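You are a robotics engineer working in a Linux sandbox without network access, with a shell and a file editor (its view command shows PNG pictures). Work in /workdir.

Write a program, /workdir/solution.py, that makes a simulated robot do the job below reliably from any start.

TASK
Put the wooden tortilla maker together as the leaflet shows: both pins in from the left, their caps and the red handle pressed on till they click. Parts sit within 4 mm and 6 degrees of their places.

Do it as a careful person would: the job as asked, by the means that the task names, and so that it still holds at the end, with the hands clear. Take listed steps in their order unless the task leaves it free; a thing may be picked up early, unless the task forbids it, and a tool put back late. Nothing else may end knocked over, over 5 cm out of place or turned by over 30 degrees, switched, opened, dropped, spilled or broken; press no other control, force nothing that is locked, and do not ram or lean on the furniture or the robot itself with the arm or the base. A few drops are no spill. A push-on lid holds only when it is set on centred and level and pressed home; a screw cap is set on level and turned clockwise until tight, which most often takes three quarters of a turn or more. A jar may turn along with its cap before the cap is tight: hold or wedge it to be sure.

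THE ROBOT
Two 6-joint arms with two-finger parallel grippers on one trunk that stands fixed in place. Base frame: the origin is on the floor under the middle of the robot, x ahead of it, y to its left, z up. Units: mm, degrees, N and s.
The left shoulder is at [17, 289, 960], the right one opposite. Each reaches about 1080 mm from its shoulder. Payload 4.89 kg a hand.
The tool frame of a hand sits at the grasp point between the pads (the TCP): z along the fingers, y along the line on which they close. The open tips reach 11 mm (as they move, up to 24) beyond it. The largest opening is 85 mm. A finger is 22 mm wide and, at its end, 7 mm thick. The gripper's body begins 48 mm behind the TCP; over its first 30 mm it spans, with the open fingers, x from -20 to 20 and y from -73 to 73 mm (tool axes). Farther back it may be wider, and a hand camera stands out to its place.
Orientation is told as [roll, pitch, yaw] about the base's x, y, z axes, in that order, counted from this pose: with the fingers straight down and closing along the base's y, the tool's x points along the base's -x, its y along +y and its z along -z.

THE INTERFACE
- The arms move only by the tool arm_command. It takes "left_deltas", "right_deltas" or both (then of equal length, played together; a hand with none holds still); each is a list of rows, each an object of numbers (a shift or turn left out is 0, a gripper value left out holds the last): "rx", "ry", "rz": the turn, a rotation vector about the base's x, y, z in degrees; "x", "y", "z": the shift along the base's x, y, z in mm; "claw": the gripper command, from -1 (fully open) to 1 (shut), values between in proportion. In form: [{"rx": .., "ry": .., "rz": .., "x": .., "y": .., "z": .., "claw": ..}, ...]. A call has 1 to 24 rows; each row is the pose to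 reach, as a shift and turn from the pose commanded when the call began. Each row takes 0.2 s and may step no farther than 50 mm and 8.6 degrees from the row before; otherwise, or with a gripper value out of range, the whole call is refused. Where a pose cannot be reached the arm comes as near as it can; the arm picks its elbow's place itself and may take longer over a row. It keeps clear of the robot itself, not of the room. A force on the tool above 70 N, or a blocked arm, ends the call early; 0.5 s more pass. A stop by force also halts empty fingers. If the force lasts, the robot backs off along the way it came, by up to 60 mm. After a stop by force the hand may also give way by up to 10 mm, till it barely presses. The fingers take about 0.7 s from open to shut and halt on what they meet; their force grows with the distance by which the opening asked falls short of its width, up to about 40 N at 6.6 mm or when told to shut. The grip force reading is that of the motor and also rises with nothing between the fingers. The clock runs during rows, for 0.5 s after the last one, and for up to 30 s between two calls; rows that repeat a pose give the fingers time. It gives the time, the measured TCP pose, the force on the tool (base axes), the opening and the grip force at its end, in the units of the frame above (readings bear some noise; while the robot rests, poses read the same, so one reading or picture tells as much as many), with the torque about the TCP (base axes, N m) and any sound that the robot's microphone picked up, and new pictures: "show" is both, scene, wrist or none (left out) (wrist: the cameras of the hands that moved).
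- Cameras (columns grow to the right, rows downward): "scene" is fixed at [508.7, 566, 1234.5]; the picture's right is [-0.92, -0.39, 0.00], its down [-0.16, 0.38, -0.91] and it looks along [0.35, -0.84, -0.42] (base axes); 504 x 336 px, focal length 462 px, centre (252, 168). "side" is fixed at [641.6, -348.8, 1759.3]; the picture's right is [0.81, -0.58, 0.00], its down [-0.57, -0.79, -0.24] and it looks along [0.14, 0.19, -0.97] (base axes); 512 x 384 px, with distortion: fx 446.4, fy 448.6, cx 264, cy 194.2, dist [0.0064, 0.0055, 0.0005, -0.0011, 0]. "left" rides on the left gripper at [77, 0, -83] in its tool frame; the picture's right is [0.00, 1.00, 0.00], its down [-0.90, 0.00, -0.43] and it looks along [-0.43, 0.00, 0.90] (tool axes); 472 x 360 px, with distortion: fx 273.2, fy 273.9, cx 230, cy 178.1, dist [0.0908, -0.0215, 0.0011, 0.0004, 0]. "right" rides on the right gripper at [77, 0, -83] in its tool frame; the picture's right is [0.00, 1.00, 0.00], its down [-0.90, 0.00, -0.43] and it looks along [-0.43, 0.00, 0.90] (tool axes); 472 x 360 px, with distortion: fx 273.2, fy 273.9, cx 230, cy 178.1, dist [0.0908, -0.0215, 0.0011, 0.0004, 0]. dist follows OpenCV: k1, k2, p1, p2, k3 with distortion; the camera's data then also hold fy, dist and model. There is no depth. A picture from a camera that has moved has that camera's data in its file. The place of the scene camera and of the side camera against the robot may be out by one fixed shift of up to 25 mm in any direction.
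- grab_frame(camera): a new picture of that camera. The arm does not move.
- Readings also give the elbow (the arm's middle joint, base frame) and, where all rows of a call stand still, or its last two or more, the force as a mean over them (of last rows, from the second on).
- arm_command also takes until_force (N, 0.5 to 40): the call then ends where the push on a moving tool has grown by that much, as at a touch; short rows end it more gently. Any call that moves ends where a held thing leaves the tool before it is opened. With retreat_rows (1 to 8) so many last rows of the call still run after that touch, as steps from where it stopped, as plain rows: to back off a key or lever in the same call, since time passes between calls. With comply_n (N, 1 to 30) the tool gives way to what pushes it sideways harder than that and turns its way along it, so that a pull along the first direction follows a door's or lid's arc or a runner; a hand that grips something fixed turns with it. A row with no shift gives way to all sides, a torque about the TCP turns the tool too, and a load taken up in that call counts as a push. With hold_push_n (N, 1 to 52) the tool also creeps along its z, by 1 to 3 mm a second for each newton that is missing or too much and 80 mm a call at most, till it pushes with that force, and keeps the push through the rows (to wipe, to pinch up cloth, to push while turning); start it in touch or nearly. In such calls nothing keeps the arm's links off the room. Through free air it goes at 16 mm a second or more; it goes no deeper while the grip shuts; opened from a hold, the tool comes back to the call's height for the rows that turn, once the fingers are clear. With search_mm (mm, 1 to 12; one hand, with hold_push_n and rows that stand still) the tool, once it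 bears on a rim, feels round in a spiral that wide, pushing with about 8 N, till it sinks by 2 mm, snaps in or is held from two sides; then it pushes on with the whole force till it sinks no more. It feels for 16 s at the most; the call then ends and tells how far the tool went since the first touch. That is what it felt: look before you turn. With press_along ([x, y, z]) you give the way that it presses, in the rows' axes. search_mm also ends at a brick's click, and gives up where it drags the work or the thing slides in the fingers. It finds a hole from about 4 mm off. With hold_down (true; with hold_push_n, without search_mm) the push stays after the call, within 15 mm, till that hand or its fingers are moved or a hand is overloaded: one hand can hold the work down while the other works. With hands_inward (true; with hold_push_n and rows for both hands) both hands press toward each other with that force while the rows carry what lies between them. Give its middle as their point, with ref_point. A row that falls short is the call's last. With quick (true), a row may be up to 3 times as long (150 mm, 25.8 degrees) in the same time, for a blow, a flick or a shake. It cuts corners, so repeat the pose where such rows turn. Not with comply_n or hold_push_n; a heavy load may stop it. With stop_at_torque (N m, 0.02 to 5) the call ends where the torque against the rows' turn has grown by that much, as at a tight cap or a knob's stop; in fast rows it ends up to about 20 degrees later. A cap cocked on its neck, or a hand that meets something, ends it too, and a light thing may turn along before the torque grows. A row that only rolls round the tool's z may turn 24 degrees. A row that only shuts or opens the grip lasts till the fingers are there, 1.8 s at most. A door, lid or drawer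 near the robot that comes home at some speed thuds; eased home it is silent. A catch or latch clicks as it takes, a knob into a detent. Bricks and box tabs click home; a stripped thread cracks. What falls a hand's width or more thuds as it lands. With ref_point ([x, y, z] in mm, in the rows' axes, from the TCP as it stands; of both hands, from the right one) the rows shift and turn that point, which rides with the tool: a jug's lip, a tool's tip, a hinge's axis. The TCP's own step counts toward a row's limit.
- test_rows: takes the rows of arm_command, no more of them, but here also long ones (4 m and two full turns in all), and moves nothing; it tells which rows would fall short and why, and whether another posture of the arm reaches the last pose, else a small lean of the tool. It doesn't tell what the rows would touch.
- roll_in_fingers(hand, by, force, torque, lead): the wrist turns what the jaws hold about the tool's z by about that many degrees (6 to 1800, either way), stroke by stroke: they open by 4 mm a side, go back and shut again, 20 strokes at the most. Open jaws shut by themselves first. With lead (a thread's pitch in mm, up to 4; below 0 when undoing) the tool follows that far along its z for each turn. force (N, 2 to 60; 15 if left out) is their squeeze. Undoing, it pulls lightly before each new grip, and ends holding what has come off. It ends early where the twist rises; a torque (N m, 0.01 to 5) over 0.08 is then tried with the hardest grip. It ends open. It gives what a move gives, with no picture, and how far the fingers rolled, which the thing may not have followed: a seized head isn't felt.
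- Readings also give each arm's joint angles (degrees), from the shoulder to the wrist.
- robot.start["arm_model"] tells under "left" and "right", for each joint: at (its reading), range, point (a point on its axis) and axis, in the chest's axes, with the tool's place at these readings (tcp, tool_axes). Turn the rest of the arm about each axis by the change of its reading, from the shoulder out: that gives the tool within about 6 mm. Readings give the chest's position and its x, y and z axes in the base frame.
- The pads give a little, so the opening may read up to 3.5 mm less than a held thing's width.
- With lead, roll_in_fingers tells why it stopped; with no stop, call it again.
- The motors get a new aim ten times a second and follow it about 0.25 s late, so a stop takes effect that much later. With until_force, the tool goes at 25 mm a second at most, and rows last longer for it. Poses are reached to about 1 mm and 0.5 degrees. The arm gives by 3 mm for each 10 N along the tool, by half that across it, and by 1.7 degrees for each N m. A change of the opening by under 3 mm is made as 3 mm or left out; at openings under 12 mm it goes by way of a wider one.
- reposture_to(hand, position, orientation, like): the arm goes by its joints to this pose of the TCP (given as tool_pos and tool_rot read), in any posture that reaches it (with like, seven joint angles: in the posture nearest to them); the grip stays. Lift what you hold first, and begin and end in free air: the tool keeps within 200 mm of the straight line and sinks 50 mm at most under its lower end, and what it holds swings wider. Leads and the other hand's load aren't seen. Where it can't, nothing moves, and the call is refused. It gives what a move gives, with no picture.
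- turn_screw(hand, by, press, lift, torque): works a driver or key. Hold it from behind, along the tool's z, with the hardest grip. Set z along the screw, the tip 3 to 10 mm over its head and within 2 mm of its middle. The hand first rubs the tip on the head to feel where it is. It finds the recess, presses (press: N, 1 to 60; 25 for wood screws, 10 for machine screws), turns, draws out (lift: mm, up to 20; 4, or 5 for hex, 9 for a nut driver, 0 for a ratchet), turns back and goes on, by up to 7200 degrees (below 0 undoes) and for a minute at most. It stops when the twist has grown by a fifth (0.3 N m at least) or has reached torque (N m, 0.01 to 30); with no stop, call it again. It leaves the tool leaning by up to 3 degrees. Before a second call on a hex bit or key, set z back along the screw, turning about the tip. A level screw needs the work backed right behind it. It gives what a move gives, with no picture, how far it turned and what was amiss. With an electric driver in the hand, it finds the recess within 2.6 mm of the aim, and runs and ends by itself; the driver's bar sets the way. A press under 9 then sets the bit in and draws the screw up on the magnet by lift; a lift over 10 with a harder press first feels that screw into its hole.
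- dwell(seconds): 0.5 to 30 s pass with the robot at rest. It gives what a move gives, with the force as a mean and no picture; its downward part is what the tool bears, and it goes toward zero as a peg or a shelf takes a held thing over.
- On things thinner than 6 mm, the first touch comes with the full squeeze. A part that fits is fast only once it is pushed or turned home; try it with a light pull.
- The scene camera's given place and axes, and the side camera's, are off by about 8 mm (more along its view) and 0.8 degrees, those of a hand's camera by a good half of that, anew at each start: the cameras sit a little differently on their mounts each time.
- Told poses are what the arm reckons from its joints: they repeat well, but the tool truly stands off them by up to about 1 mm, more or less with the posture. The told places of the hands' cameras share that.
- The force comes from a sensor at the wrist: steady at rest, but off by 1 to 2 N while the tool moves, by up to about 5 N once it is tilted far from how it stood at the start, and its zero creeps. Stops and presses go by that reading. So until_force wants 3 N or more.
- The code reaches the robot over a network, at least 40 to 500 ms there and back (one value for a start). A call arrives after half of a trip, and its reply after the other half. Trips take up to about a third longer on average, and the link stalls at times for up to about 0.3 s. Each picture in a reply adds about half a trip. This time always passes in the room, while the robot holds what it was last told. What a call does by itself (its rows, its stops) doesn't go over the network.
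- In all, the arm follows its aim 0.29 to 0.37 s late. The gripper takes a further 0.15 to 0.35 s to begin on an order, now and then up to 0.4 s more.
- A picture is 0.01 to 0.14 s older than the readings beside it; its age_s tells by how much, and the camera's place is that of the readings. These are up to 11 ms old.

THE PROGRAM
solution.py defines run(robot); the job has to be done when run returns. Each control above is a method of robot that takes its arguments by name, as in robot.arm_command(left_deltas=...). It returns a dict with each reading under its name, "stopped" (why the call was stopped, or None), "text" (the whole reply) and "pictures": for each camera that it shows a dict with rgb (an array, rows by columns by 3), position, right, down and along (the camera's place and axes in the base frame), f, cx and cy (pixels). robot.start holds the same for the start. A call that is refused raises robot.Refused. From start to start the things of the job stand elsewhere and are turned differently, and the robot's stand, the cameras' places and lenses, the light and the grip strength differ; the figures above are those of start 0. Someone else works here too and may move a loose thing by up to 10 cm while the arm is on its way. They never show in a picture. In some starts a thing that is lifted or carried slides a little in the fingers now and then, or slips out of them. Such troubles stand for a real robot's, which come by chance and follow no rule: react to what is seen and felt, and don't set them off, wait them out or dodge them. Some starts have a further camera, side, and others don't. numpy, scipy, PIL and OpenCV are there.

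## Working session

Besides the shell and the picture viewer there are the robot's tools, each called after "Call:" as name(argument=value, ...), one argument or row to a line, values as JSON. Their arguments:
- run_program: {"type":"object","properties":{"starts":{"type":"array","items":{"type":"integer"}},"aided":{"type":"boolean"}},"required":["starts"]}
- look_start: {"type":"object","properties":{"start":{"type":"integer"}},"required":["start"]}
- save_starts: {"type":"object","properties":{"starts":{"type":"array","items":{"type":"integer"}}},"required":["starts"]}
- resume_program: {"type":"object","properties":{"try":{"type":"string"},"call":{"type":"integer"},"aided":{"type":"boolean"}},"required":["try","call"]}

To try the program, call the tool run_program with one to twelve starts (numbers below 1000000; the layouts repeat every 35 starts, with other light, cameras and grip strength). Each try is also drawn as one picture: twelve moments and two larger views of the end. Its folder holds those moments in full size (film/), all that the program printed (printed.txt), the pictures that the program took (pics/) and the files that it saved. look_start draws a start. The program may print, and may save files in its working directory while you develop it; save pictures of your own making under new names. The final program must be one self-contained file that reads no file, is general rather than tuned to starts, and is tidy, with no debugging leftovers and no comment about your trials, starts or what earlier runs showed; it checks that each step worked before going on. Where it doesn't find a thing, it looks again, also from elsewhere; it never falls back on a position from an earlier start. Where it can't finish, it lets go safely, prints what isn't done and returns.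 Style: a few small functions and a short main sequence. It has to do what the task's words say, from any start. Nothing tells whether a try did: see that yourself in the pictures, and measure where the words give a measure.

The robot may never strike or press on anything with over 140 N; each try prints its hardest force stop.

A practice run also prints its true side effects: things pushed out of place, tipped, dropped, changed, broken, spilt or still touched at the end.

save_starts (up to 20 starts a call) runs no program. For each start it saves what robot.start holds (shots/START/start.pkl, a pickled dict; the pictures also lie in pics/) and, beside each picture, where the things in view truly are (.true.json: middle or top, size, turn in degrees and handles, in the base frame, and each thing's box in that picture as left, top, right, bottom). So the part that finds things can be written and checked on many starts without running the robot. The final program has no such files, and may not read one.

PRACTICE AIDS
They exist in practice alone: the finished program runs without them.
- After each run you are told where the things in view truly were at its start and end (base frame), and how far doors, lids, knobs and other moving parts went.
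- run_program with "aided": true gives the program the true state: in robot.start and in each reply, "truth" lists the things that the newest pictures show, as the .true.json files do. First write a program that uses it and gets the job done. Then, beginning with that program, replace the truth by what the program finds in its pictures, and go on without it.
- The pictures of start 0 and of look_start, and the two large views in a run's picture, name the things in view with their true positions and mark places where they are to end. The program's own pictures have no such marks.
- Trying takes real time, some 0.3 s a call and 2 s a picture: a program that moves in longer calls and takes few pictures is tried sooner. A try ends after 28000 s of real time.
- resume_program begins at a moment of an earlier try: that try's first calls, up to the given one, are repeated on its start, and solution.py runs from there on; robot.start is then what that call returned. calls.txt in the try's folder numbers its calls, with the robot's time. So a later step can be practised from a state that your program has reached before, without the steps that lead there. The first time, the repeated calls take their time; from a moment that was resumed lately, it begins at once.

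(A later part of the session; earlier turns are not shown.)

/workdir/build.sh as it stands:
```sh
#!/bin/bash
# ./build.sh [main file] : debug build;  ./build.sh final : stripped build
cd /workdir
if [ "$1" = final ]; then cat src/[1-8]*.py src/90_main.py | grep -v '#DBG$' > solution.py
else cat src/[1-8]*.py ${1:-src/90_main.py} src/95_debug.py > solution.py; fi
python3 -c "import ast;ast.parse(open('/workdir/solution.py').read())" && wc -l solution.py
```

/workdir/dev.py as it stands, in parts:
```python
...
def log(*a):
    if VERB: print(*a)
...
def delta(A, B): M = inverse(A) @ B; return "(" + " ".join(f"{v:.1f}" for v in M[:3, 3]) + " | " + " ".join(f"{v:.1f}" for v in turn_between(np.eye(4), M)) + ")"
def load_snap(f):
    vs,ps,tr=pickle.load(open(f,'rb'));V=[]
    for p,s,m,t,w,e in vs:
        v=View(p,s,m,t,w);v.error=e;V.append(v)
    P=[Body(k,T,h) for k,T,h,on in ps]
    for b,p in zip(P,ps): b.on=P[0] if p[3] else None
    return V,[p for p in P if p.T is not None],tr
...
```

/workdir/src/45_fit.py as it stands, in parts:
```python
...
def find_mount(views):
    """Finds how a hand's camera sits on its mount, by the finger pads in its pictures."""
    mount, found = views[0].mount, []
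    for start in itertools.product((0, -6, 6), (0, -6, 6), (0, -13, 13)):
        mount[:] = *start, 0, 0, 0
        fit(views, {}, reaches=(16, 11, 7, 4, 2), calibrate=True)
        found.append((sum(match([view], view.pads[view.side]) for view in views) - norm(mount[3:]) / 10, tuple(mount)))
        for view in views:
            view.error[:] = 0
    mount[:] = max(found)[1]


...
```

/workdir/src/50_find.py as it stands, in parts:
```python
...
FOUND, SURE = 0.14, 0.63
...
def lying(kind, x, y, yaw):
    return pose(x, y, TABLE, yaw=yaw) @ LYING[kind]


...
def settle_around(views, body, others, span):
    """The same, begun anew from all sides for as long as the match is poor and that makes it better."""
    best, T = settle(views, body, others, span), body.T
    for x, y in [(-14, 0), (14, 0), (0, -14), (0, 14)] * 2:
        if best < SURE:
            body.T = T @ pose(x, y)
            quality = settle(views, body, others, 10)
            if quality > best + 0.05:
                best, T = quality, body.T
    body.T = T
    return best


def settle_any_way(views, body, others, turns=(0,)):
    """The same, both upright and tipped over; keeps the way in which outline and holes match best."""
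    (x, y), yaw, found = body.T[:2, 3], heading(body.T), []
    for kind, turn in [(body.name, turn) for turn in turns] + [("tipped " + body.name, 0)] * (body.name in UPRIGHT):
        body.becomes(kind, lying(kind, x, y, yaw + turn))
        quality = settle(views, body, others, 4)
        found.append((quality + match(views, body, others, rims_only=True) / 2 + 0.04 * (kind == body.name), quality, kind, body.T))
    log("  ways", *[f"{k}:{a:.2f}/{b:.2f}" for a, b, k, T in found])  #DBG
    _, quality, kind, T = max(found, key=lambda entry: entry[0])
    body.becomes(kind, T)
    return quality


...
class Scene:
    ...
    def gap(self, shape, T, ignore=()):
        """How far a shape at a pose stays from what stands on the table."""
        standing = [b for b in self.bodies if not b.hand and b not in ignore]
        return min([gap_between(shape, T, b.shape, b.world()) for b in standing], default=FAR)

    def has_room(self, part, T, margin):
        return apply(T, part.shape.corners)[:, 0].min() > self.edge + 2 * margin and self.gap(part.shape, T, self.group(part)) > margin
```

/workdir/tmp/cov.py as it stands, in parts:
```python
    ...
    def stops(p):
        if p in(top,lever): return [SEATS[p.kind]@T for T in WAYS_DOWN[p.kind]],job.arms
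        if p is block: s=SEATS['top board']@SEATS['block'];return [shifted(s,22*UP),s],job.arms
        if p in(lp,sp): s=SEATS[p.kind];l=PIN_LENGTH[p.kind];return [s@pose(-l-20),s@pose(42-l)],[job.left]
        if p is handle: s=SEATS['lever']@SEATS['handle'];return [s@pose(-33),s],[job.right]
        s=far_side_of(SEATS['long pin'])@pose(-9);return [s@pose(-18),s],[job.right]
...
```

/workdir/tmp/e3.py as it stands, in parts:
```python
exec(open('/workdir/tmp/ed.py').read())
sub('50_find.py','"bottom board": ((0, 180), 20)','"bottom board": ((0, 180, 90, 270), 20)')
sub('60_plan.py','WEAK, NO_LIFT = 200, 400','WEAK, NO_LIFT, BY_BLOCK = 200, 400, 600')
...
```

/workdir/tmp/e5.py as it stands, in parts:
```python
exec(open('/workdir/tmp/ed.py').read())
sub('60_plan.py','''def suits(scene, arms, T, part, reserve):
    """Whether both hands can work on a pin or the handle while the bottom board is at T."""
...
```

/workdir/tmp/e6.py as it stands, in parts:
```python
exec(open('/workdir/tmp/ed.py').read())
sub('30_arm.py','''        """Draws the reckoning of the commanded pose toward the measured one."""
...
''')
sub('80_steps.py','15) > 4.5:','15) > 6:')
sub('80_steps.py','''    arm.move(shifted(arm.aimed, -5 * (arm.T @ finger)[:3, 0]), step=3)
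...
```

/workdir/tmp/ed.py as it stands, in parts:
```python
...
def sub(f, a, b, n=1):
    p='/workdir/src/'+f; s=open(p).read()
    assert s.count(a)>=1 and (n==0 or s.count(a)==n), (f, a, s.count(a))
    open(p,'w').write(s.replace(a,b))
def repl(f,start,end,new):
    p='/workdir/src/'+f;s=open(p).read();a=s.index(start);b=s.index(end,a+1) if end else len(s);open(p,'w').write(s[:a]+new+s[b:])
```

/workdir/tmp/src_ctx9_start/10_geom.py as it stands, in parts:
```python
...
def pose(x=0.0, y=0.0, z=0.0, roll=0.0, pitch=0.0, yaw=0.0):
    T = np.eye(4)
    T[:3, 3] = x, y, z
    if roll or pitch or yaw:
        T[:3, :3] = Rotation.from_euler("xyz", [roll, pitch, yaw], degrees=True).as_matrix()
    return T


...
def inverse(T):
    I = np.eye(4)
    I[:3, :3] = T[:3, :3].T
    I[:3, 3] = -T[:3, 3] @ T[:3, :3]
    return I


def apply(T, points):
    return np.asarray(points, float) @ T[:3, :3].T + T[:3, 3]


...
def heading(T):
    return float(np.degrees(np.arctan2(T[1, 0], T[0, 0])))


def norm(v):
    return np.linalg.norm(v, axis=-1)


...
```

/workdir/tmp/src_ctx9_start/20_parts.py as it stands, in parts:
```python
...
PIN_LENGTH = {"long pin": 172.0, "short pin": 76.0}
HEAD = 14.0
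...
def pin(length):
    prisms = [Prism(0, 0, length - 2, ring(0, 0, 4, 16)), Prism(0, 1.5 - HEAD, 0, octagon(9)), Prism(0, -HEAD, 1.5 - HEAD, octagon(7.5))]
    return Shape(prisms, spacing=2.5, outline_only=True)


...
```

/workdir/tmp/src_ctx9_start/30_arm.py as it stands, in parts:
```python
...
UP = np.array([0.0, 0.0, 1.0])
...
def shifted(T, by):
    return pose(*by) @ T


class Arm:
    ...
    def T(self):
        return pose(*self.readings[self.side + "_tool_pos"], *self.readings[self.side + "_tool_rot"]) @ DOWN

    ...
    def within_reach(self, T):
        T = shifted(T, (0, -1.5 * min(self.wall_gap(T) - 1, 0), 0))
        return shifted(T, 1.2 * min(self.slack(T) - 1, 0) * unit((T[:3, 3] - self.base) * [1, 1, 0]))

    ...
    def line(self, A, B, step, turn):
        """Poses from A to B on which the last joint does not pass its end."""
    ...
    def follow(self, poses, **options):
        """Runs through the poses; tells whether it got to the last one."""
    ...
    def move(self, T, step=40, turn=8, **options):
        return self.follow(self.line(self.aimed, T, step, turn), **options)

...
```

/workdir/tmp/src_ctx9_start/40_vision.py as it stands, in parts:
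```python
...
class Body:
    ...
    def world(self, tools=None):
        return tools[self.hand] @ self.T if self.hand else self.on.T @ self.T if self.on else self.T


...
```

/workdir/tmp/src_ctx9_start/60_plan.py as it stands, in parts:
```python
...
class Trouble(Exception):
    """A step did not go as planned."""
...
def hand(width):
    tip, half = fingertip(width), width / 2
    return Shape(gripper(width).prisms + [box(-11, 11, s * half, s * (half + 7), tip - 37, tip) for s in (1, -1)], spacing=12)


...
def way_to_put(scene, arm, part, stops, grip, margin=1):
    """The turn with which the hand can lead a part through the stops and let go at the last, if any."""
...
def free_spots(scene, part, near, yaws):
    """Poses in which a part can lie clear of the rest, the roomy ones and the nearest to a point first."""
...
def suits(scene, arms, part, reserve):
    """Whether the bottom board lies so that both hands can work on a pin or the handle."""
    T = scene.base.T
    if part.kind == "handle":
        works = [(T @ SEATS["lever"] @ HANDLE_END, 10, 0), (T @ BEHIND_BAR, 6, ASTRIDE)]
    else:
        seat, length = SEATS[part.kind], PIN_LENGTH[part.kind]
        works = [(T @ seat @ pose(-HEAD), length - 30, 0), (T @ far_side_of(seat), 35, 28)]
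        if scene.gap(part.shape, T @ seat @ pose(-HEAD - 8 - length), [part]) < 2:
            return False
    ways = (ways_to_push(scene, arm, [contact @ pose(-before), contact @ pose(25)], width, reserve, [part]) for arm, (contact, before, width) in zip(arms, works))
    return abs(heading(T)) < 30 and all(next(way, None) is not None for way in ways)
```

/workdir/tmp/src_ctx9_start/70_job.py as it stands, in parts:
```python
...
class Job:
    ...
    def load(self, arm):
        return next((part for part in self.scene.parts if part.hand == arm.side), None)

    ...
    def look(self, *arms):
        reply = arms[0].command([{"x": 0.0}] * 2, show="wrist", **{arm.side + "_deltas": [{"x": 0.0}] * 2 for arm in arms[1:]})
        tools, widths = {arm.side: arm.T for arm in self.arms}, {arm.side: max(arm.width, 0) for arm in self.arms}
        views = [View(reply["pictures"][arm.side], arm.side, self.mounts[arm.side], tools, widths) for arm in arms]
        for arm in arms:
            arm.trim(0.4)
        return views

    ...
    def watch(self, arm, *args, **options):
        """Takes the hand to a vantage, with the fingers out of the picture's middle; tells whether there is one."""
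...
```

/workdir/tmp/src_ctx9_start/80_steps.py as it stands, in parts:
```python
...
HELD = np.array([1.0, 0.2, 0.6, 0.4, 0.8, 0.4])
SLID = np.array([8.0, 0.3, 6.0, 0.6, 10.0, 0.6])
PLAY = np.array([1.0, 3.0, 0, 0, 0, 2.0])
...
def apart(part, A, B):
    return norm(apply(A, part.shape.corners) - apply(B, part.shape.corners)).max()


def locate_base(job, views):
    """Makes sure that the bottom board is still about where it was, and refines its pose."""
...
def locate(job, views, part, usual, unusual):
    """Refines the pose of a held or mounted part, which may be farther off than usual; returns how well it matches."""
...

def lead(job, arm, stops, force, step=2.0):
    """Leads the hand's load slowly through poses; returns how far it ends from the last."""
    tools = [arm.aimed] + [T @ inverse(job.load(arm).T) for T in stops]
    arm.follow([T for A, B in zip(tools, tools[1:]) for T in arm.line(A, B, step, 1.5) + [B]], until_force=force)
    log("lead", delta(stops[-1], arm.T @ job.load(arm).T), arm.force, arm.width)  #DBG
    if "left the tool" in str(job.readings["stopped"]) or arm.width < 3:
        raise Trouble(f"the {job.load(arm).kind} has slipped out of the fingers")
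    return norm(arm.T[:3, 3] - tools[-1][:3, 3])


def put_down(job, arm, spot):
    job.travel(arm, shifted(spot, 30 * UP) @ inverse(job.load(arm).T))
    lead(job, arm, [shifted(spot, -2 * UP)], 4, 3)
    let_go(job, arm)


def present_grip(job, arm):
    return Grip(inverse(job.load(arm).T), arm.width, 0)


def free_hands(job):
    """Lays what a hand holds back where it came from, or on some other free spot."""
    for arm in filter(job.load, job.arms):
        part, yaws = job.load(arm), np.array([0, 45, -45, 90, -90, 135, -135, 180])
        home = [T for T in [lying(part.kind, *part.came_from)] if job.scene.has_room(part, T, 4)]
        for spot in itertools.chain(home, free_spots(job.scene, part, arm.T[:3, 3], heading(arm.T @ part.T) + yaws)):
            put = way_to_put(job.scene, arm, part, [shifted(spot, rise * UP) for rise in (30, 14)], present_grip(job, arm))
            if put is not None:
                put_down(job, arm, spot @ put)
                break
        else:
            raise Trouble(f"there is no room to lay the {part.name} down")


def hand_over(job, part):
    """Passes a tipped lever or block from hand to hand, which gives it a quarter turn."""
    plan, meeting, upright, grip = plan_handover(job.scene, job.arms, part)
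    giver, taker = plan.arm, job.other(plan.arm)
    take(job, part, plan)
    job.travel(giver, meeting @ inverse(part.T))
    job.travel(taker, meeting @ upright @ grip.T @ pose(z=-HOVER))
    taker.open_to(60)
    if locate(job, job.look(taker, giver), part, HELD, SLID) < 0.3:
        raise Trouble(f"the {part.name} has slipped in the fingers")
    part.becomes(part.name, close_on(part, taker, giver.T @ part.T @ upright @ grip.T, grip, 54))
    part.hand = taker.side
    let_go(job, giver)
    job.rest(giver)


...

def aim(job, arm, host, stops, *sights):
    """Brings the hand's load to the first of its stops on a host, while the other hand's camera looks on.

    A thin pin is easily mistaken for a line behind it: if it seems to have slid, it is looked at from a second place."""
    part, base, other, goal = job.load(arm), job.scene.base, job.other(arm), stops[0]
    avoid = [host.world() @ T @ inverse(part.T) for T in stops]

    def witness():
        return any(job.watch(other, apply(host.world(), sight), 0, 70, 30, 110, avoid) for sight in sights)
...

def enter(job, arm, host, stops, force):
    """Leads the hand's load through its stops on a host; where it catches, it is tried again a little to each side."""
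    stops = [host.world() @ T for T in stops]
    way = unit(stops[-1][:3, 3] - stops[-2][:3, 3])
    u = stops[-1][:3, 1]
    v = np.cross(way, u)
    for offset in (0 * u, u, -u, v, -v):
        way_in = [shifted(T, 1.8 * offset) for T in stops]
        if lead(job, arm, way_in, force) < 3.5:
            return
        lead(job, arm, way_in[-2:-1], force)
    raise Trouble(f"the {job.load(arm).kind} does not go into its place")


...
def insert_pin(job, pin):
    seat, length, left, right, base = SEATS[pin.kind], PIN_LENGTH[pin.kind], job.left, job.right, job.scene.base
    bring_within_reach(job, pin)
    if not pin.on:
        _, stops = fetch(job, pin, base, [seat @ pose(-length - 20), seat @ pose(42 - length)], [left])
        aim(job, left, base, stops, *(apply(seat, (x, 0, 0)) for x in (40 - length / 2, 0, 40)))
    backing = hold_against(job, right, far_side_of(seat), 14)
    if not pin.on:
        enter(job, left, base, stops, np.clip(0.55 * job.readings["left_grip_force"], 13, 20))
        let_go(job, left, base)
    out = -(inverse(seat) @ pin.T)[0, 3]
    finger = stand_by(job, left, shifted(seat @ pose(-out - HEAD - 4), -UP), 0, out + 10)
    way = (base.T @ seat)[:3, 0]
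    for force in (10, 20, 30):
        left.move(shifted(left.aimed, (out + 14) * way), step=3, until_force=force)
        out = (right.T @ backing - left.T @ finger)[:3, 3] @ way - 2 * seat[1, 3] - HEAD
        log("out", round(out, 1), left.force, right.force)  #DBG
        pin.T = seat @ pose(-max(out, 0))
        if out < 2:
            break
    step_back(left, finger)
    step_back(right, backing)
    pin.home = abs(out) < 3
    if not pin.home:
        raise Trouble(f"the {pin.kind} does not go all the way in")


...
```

```bash
cd /workdir; python - <<'E'
exec(open('/workdir/tmp/ed.py').read())
sub('45_fit.py','(0, -13, 13)','(0, -14, 14)')
sub('50_find.py','''    (x, y), yaw, found = body.T[:2, 3], heading(body.T), []
''','''    (x, y), yaw, found = body.T[:2, 3], heading(body.T), []
    doubt = 0.17 if body.name == "lever" else 0.04
''')
sub('50_find.py','''/ 2 + 0.04 * (kind == body.name), quality''','''/ 2 - doubt * (kind != body.name), quality''')
sub('50_find.py','''        if best < SURE:
            body.T = T @ pose(x, y)''','''        if best < (0.45 if body.kind in PIN_LENGTH else SURE):
            body.T = T @ pose(x, y)''')
repl('80_steps.py','def lead(','def put_down','''def lead(job, arm, stops, force, step=2.0):
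    """Leads the hand's load slowly through poses; returns how far it ends from the last. What slips out in its hole or slot is left there."""
    part = job.load(arm)
    tools = [arm.aimed] + [T @ inverse(part.T) for T in stops]
    arm.follow([T for A, B in zip(tools, tools[1:]) for T in arm.line(A, B, step, 1.5) + [B]], until_force=force)
    log("lead", delta(stops[-1], arm.T @ part.T), arm.force, arm.width)  #DBG
    if "left the tool" not in str(job.readings["stopped"]) and arm.width > 3:
        return norm(arm.T[:3, 3] - tools[-1][:3, 3])
    if job.scene.gap(part.shape, arm.T @ part.T) > 0.5:
        raise Trouble(f"the {part.name} has slipped out of the fingers")
    return 0


''')
repl('80_steps.py','def free_hands(','def hand_over','''def places_to_lay(job, arm):
    """Poses in which the hand can lay down its load: where it came from, then on other free spots."""
    part, yaws = job.load(arm), np.array([0, 45, -45, 90, -90, 135, -135, 180])
    home = [T for T in [lying(part.kind, *part.came_from)] if job.scene.has_room(part, T, 4)]
    for fall in (14, 35):
        for spot in itertools.chain(home, free_spots(job.scene, part, arm.T[:3, 3], heading(arm.T @ part.T) + yaws)):
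            put = way_to_put(job.scene, arm, part, [shifted(spot, rise * UP) for rise in (fall + 16, fall)], present_grip(job, arm))
            if put is not None:
                yield spot @ put


def free_hands(job):
    for arm in filter(job.load, job.arms):
        spot = next(places_to_lay(job, arm), None)
        if spot is None:
            raise Trouble(f"there is no room to lay the {job.load(arm).name} down")
        put_down(job, arm, spot)


''')
repl('80_steps.py','def aim(','def enter','''def locate_load(job, views, eyes):
    """Finds how a part sits in the hand. A thin pin is easily mistaken for a line behind it: if it seems to have slid, it is shown at two more heights."""
    arm, part = eyes[0], job.load(eyes[0])
    held, start = part.T, arm.aimed
    quality = locate(job, views, part, HELD, SLID)
    if part.kind not in PIN_LENGTH or apart(part, held, part.T) < 3:
        return quality
    part.T = held
    for rise in (36, 18):
        arm.move(arm.within_reach(shifted(start, rise * UP)), step=9)
        views = views + job.look(*eyes)
    arm.move(start, step=9)
    return locate(job, views, part, HELD, SLID)


def aim(job, arm, host, stops, *sights):
    """Brings the hand's load to the first of its stops on a host, while the other hand's camera looks on."""
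    part, other, goal = job.load(arm), job.other(arm), stops[0]
    avoid = [host.world() @ T @ inverse(part.T) for T in stops]
    eyes = [arm] + [other] * any(job.watch(other, apply(host.world(), sight), 0, 70, 30, 110, avoid) for sight in sights)
    for _ in range(5):
        views = job.look(*eyes)
        locate_base(job, views)
        if host.on:
            locate(job, views, host, PLAY, 2 * PLAY)
        if locate_load(job, views, eyes) < 0.2 and (other in eyes or part.kind != "long pin"):
            raise Trouble(f"the {part.name} has slipped in the fingers")
        miss = apart(part, arm.T @ part.T, host.world() @ goal)
        log("aim", delta(host.world() @ goal, arm.T @ part.T))  #DBG
        if lead(job, arm, [host.world() @ goal], 5, 5) > 4:
            raise Trouble(f"the {part.name} met something")
        if miss < 3:
            return eyes
    raise Trouble(f"the {part.name} does not come to rest")


''')
sub('80_steps.py','''    out = -(inverse(seat) @ pin.T)[0, 3]
    finger = stand_by''','''    out = length - 8
    pin.T = seat @ pose(-out)
    finger = stand_by''')
sub('80_steps.py','''    pin.home = abs(out) < 3
    if not pin.home:''','''    pin.home = abs(out) < 3
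    if out < -HEAD / 2:
        pin.T, pin.on = None, None
    if not pin.home:''')
sub('60_plan.py','length - 30, 0)','length, 0)')
E
cat > tmp/t91.py <<'E'
exec(open('/workdir/dev.py').read())
import types
VERB=True
def snap(*a):pass
V,P,tr=load_snap('runs/036_start91/s009_longpin.pkl');V2,_,_=load_snap('runs/036_start91/s010_longpin.pkl')
p=next(b for b in P if b.hand);job=types.SimpleNamespace(scene=types.SimpleNamespace(base=P[0],bodies=P))
t=time.time();locate(job,V2+V,p,HELD,SLID);print(time.time()-t)
E
python tmp/t91.py; cat mk2.sh; bash mk2.sh 0 | tail -12 | cut -c1-200
```

```text
  locate long pin 0.55 (0.2 0.0 -0.1 | 0.0 -0.1 -0.0) 0.48 (0.5 -0.0 -0.1 | -0.0 -0.0 0.0) 0.36 (-8.5 0.0 -14.5 | 0.0 -1.6 -0.0) 0.50 (0.5 0.0 -0.2 | 0.0 -0.1 -0.0) 0.51 (0.7 0.0 -0.0 | 0.0 -0.0 -0.0)
0.9400110244750977
export OMP_NUM_THREADS=1 OPENBLAS_NUM_THREADS=1
python3 mock2.py 0 $1 > tmp/m0_$1.txt 2>&1 &
python3 mock2.py 1 $1 > tmp/m1_$1.txt 2>&1
wait
cat tmp/m0_$1.txt tmp/m1_$1.txt | sort -n | grep -E "${2:-TROUBLE|TIMEOUT|REACH|WEAK|Error|Stopped}" | cut -c1-${3:-330}
cat tmp/m0_$1.txt tmp/m1_$1.txt | wc -l
34
```

```bash
cd /workdir; cat tmp/m0_0.txt tmp/m1_0.txt | sort -n | cut -c1-170 | head -36
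```

```text
37 7s toL toR loL caR blR drag:bo boR leR shR shL caR haR
38 8s toR loL caR blR drag:bo boR leR shR shL caR haR
39 7s toR loL caR blR drag:bo boR leR shR shL caR haR
43 6s toR loL caR blR drag:bo boR leR shR shL caR haR
45 8s toL toR loL caR blR drag:bo boR leR shR shL caR haR
46 6s toR loL caR blR drag:bo boR leR shR shL caR haR
47 7s drag:to toR loL caR blR drag:bo boR leR shR shL caR haR
48 6s toR loL caR blR drag:bo boR leR shR shL caR haR
51 7s drag:to toR loL caR blR drag:bo boR leR shR shL caR haR
52 7s toR loL caR blR drag:bo boR leR shR shL caR haR
54 6s toR loL caR blR drag:bo boR leR shR shL caR haR
56 6s toR loL caR blR drag:bo boR leR shR shL caR haR
57 6s toR loL caR blR drag:bo boR leR shR shL caR haR
58 6s toR loL caR blR drag:bo boR leR shR shL caR haR
59 5s toR loL caR blR leR shR shL caR haR
60 8s drag:to toR loL caR blR drag:bo boR leR shR shL caR haR
61 8s toR NOVIEW drag:bo boR loL caR blR drag:bo boR leR shR shL caR haR
62 6s toR loL caR blR drag:bo boR leR shR shL caR haR
63 8s drag:to toR loL caR blR drag:bo boR leR shR shL caR haR
64 7s toR loL caR blR drag:bo boR leR shR shL caR haR
65 10s drag:to toR loL caR blR drag:bo boR leR shR shL caR haR
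66 7s toR loL caR blR drag:bo boR leR shR shL caR haR
67 9s toR drag:bo boR loL caR blR drag:bo boR leR shR shL caR haR
68 8s toR loL caR blR drag:bo boR leR shR shL caR haR
69 7s toL toR drag:bo boR loL caR blR drag:bo boR leR shR shL caR haR
70 7s toR loL caR blR drag:bo boR leR shR shL caR haR
71 8s toR loL caR blR drag:bo boR leR shR shL caR haR
72 7s toL toR loL caR blR drag:bo boR leR shR shL caR haR
73 8s toR loL caR blR drag:bo boR leR shR shL caR haR
74 7s toR loL caR blR drag:bo boR leR shR shL caR haR
75 6s toR loL caR blR drag:bo boR leR shR shL caR haR
76 7s drag:to toR loL caR blR drag:bo boR leR shR shL caR haR
77 7s toR loL caR blR drag:bo boR leR shR shL caR haR
85 9s toL toR drag:bo boR loL caR blR drag:bo boR leR shR shL caR haR
```

```bash
cd /workdir; ./build.sh; wc -l solution.py; cat lg.sh
```

```text
1984 solution.py
1984 solution.py
#!/bin/bash
# lg.sh RUN : digest of logs
cd /workdir
for f in runs/$1_start*/log.txt; do echo "== $(dirname $f)"; grep -E "${2:-TROUBLE|left the tool|out of reach|thud|search|CHECK|press }" $f | cut -c1-${3:-150}; done
```

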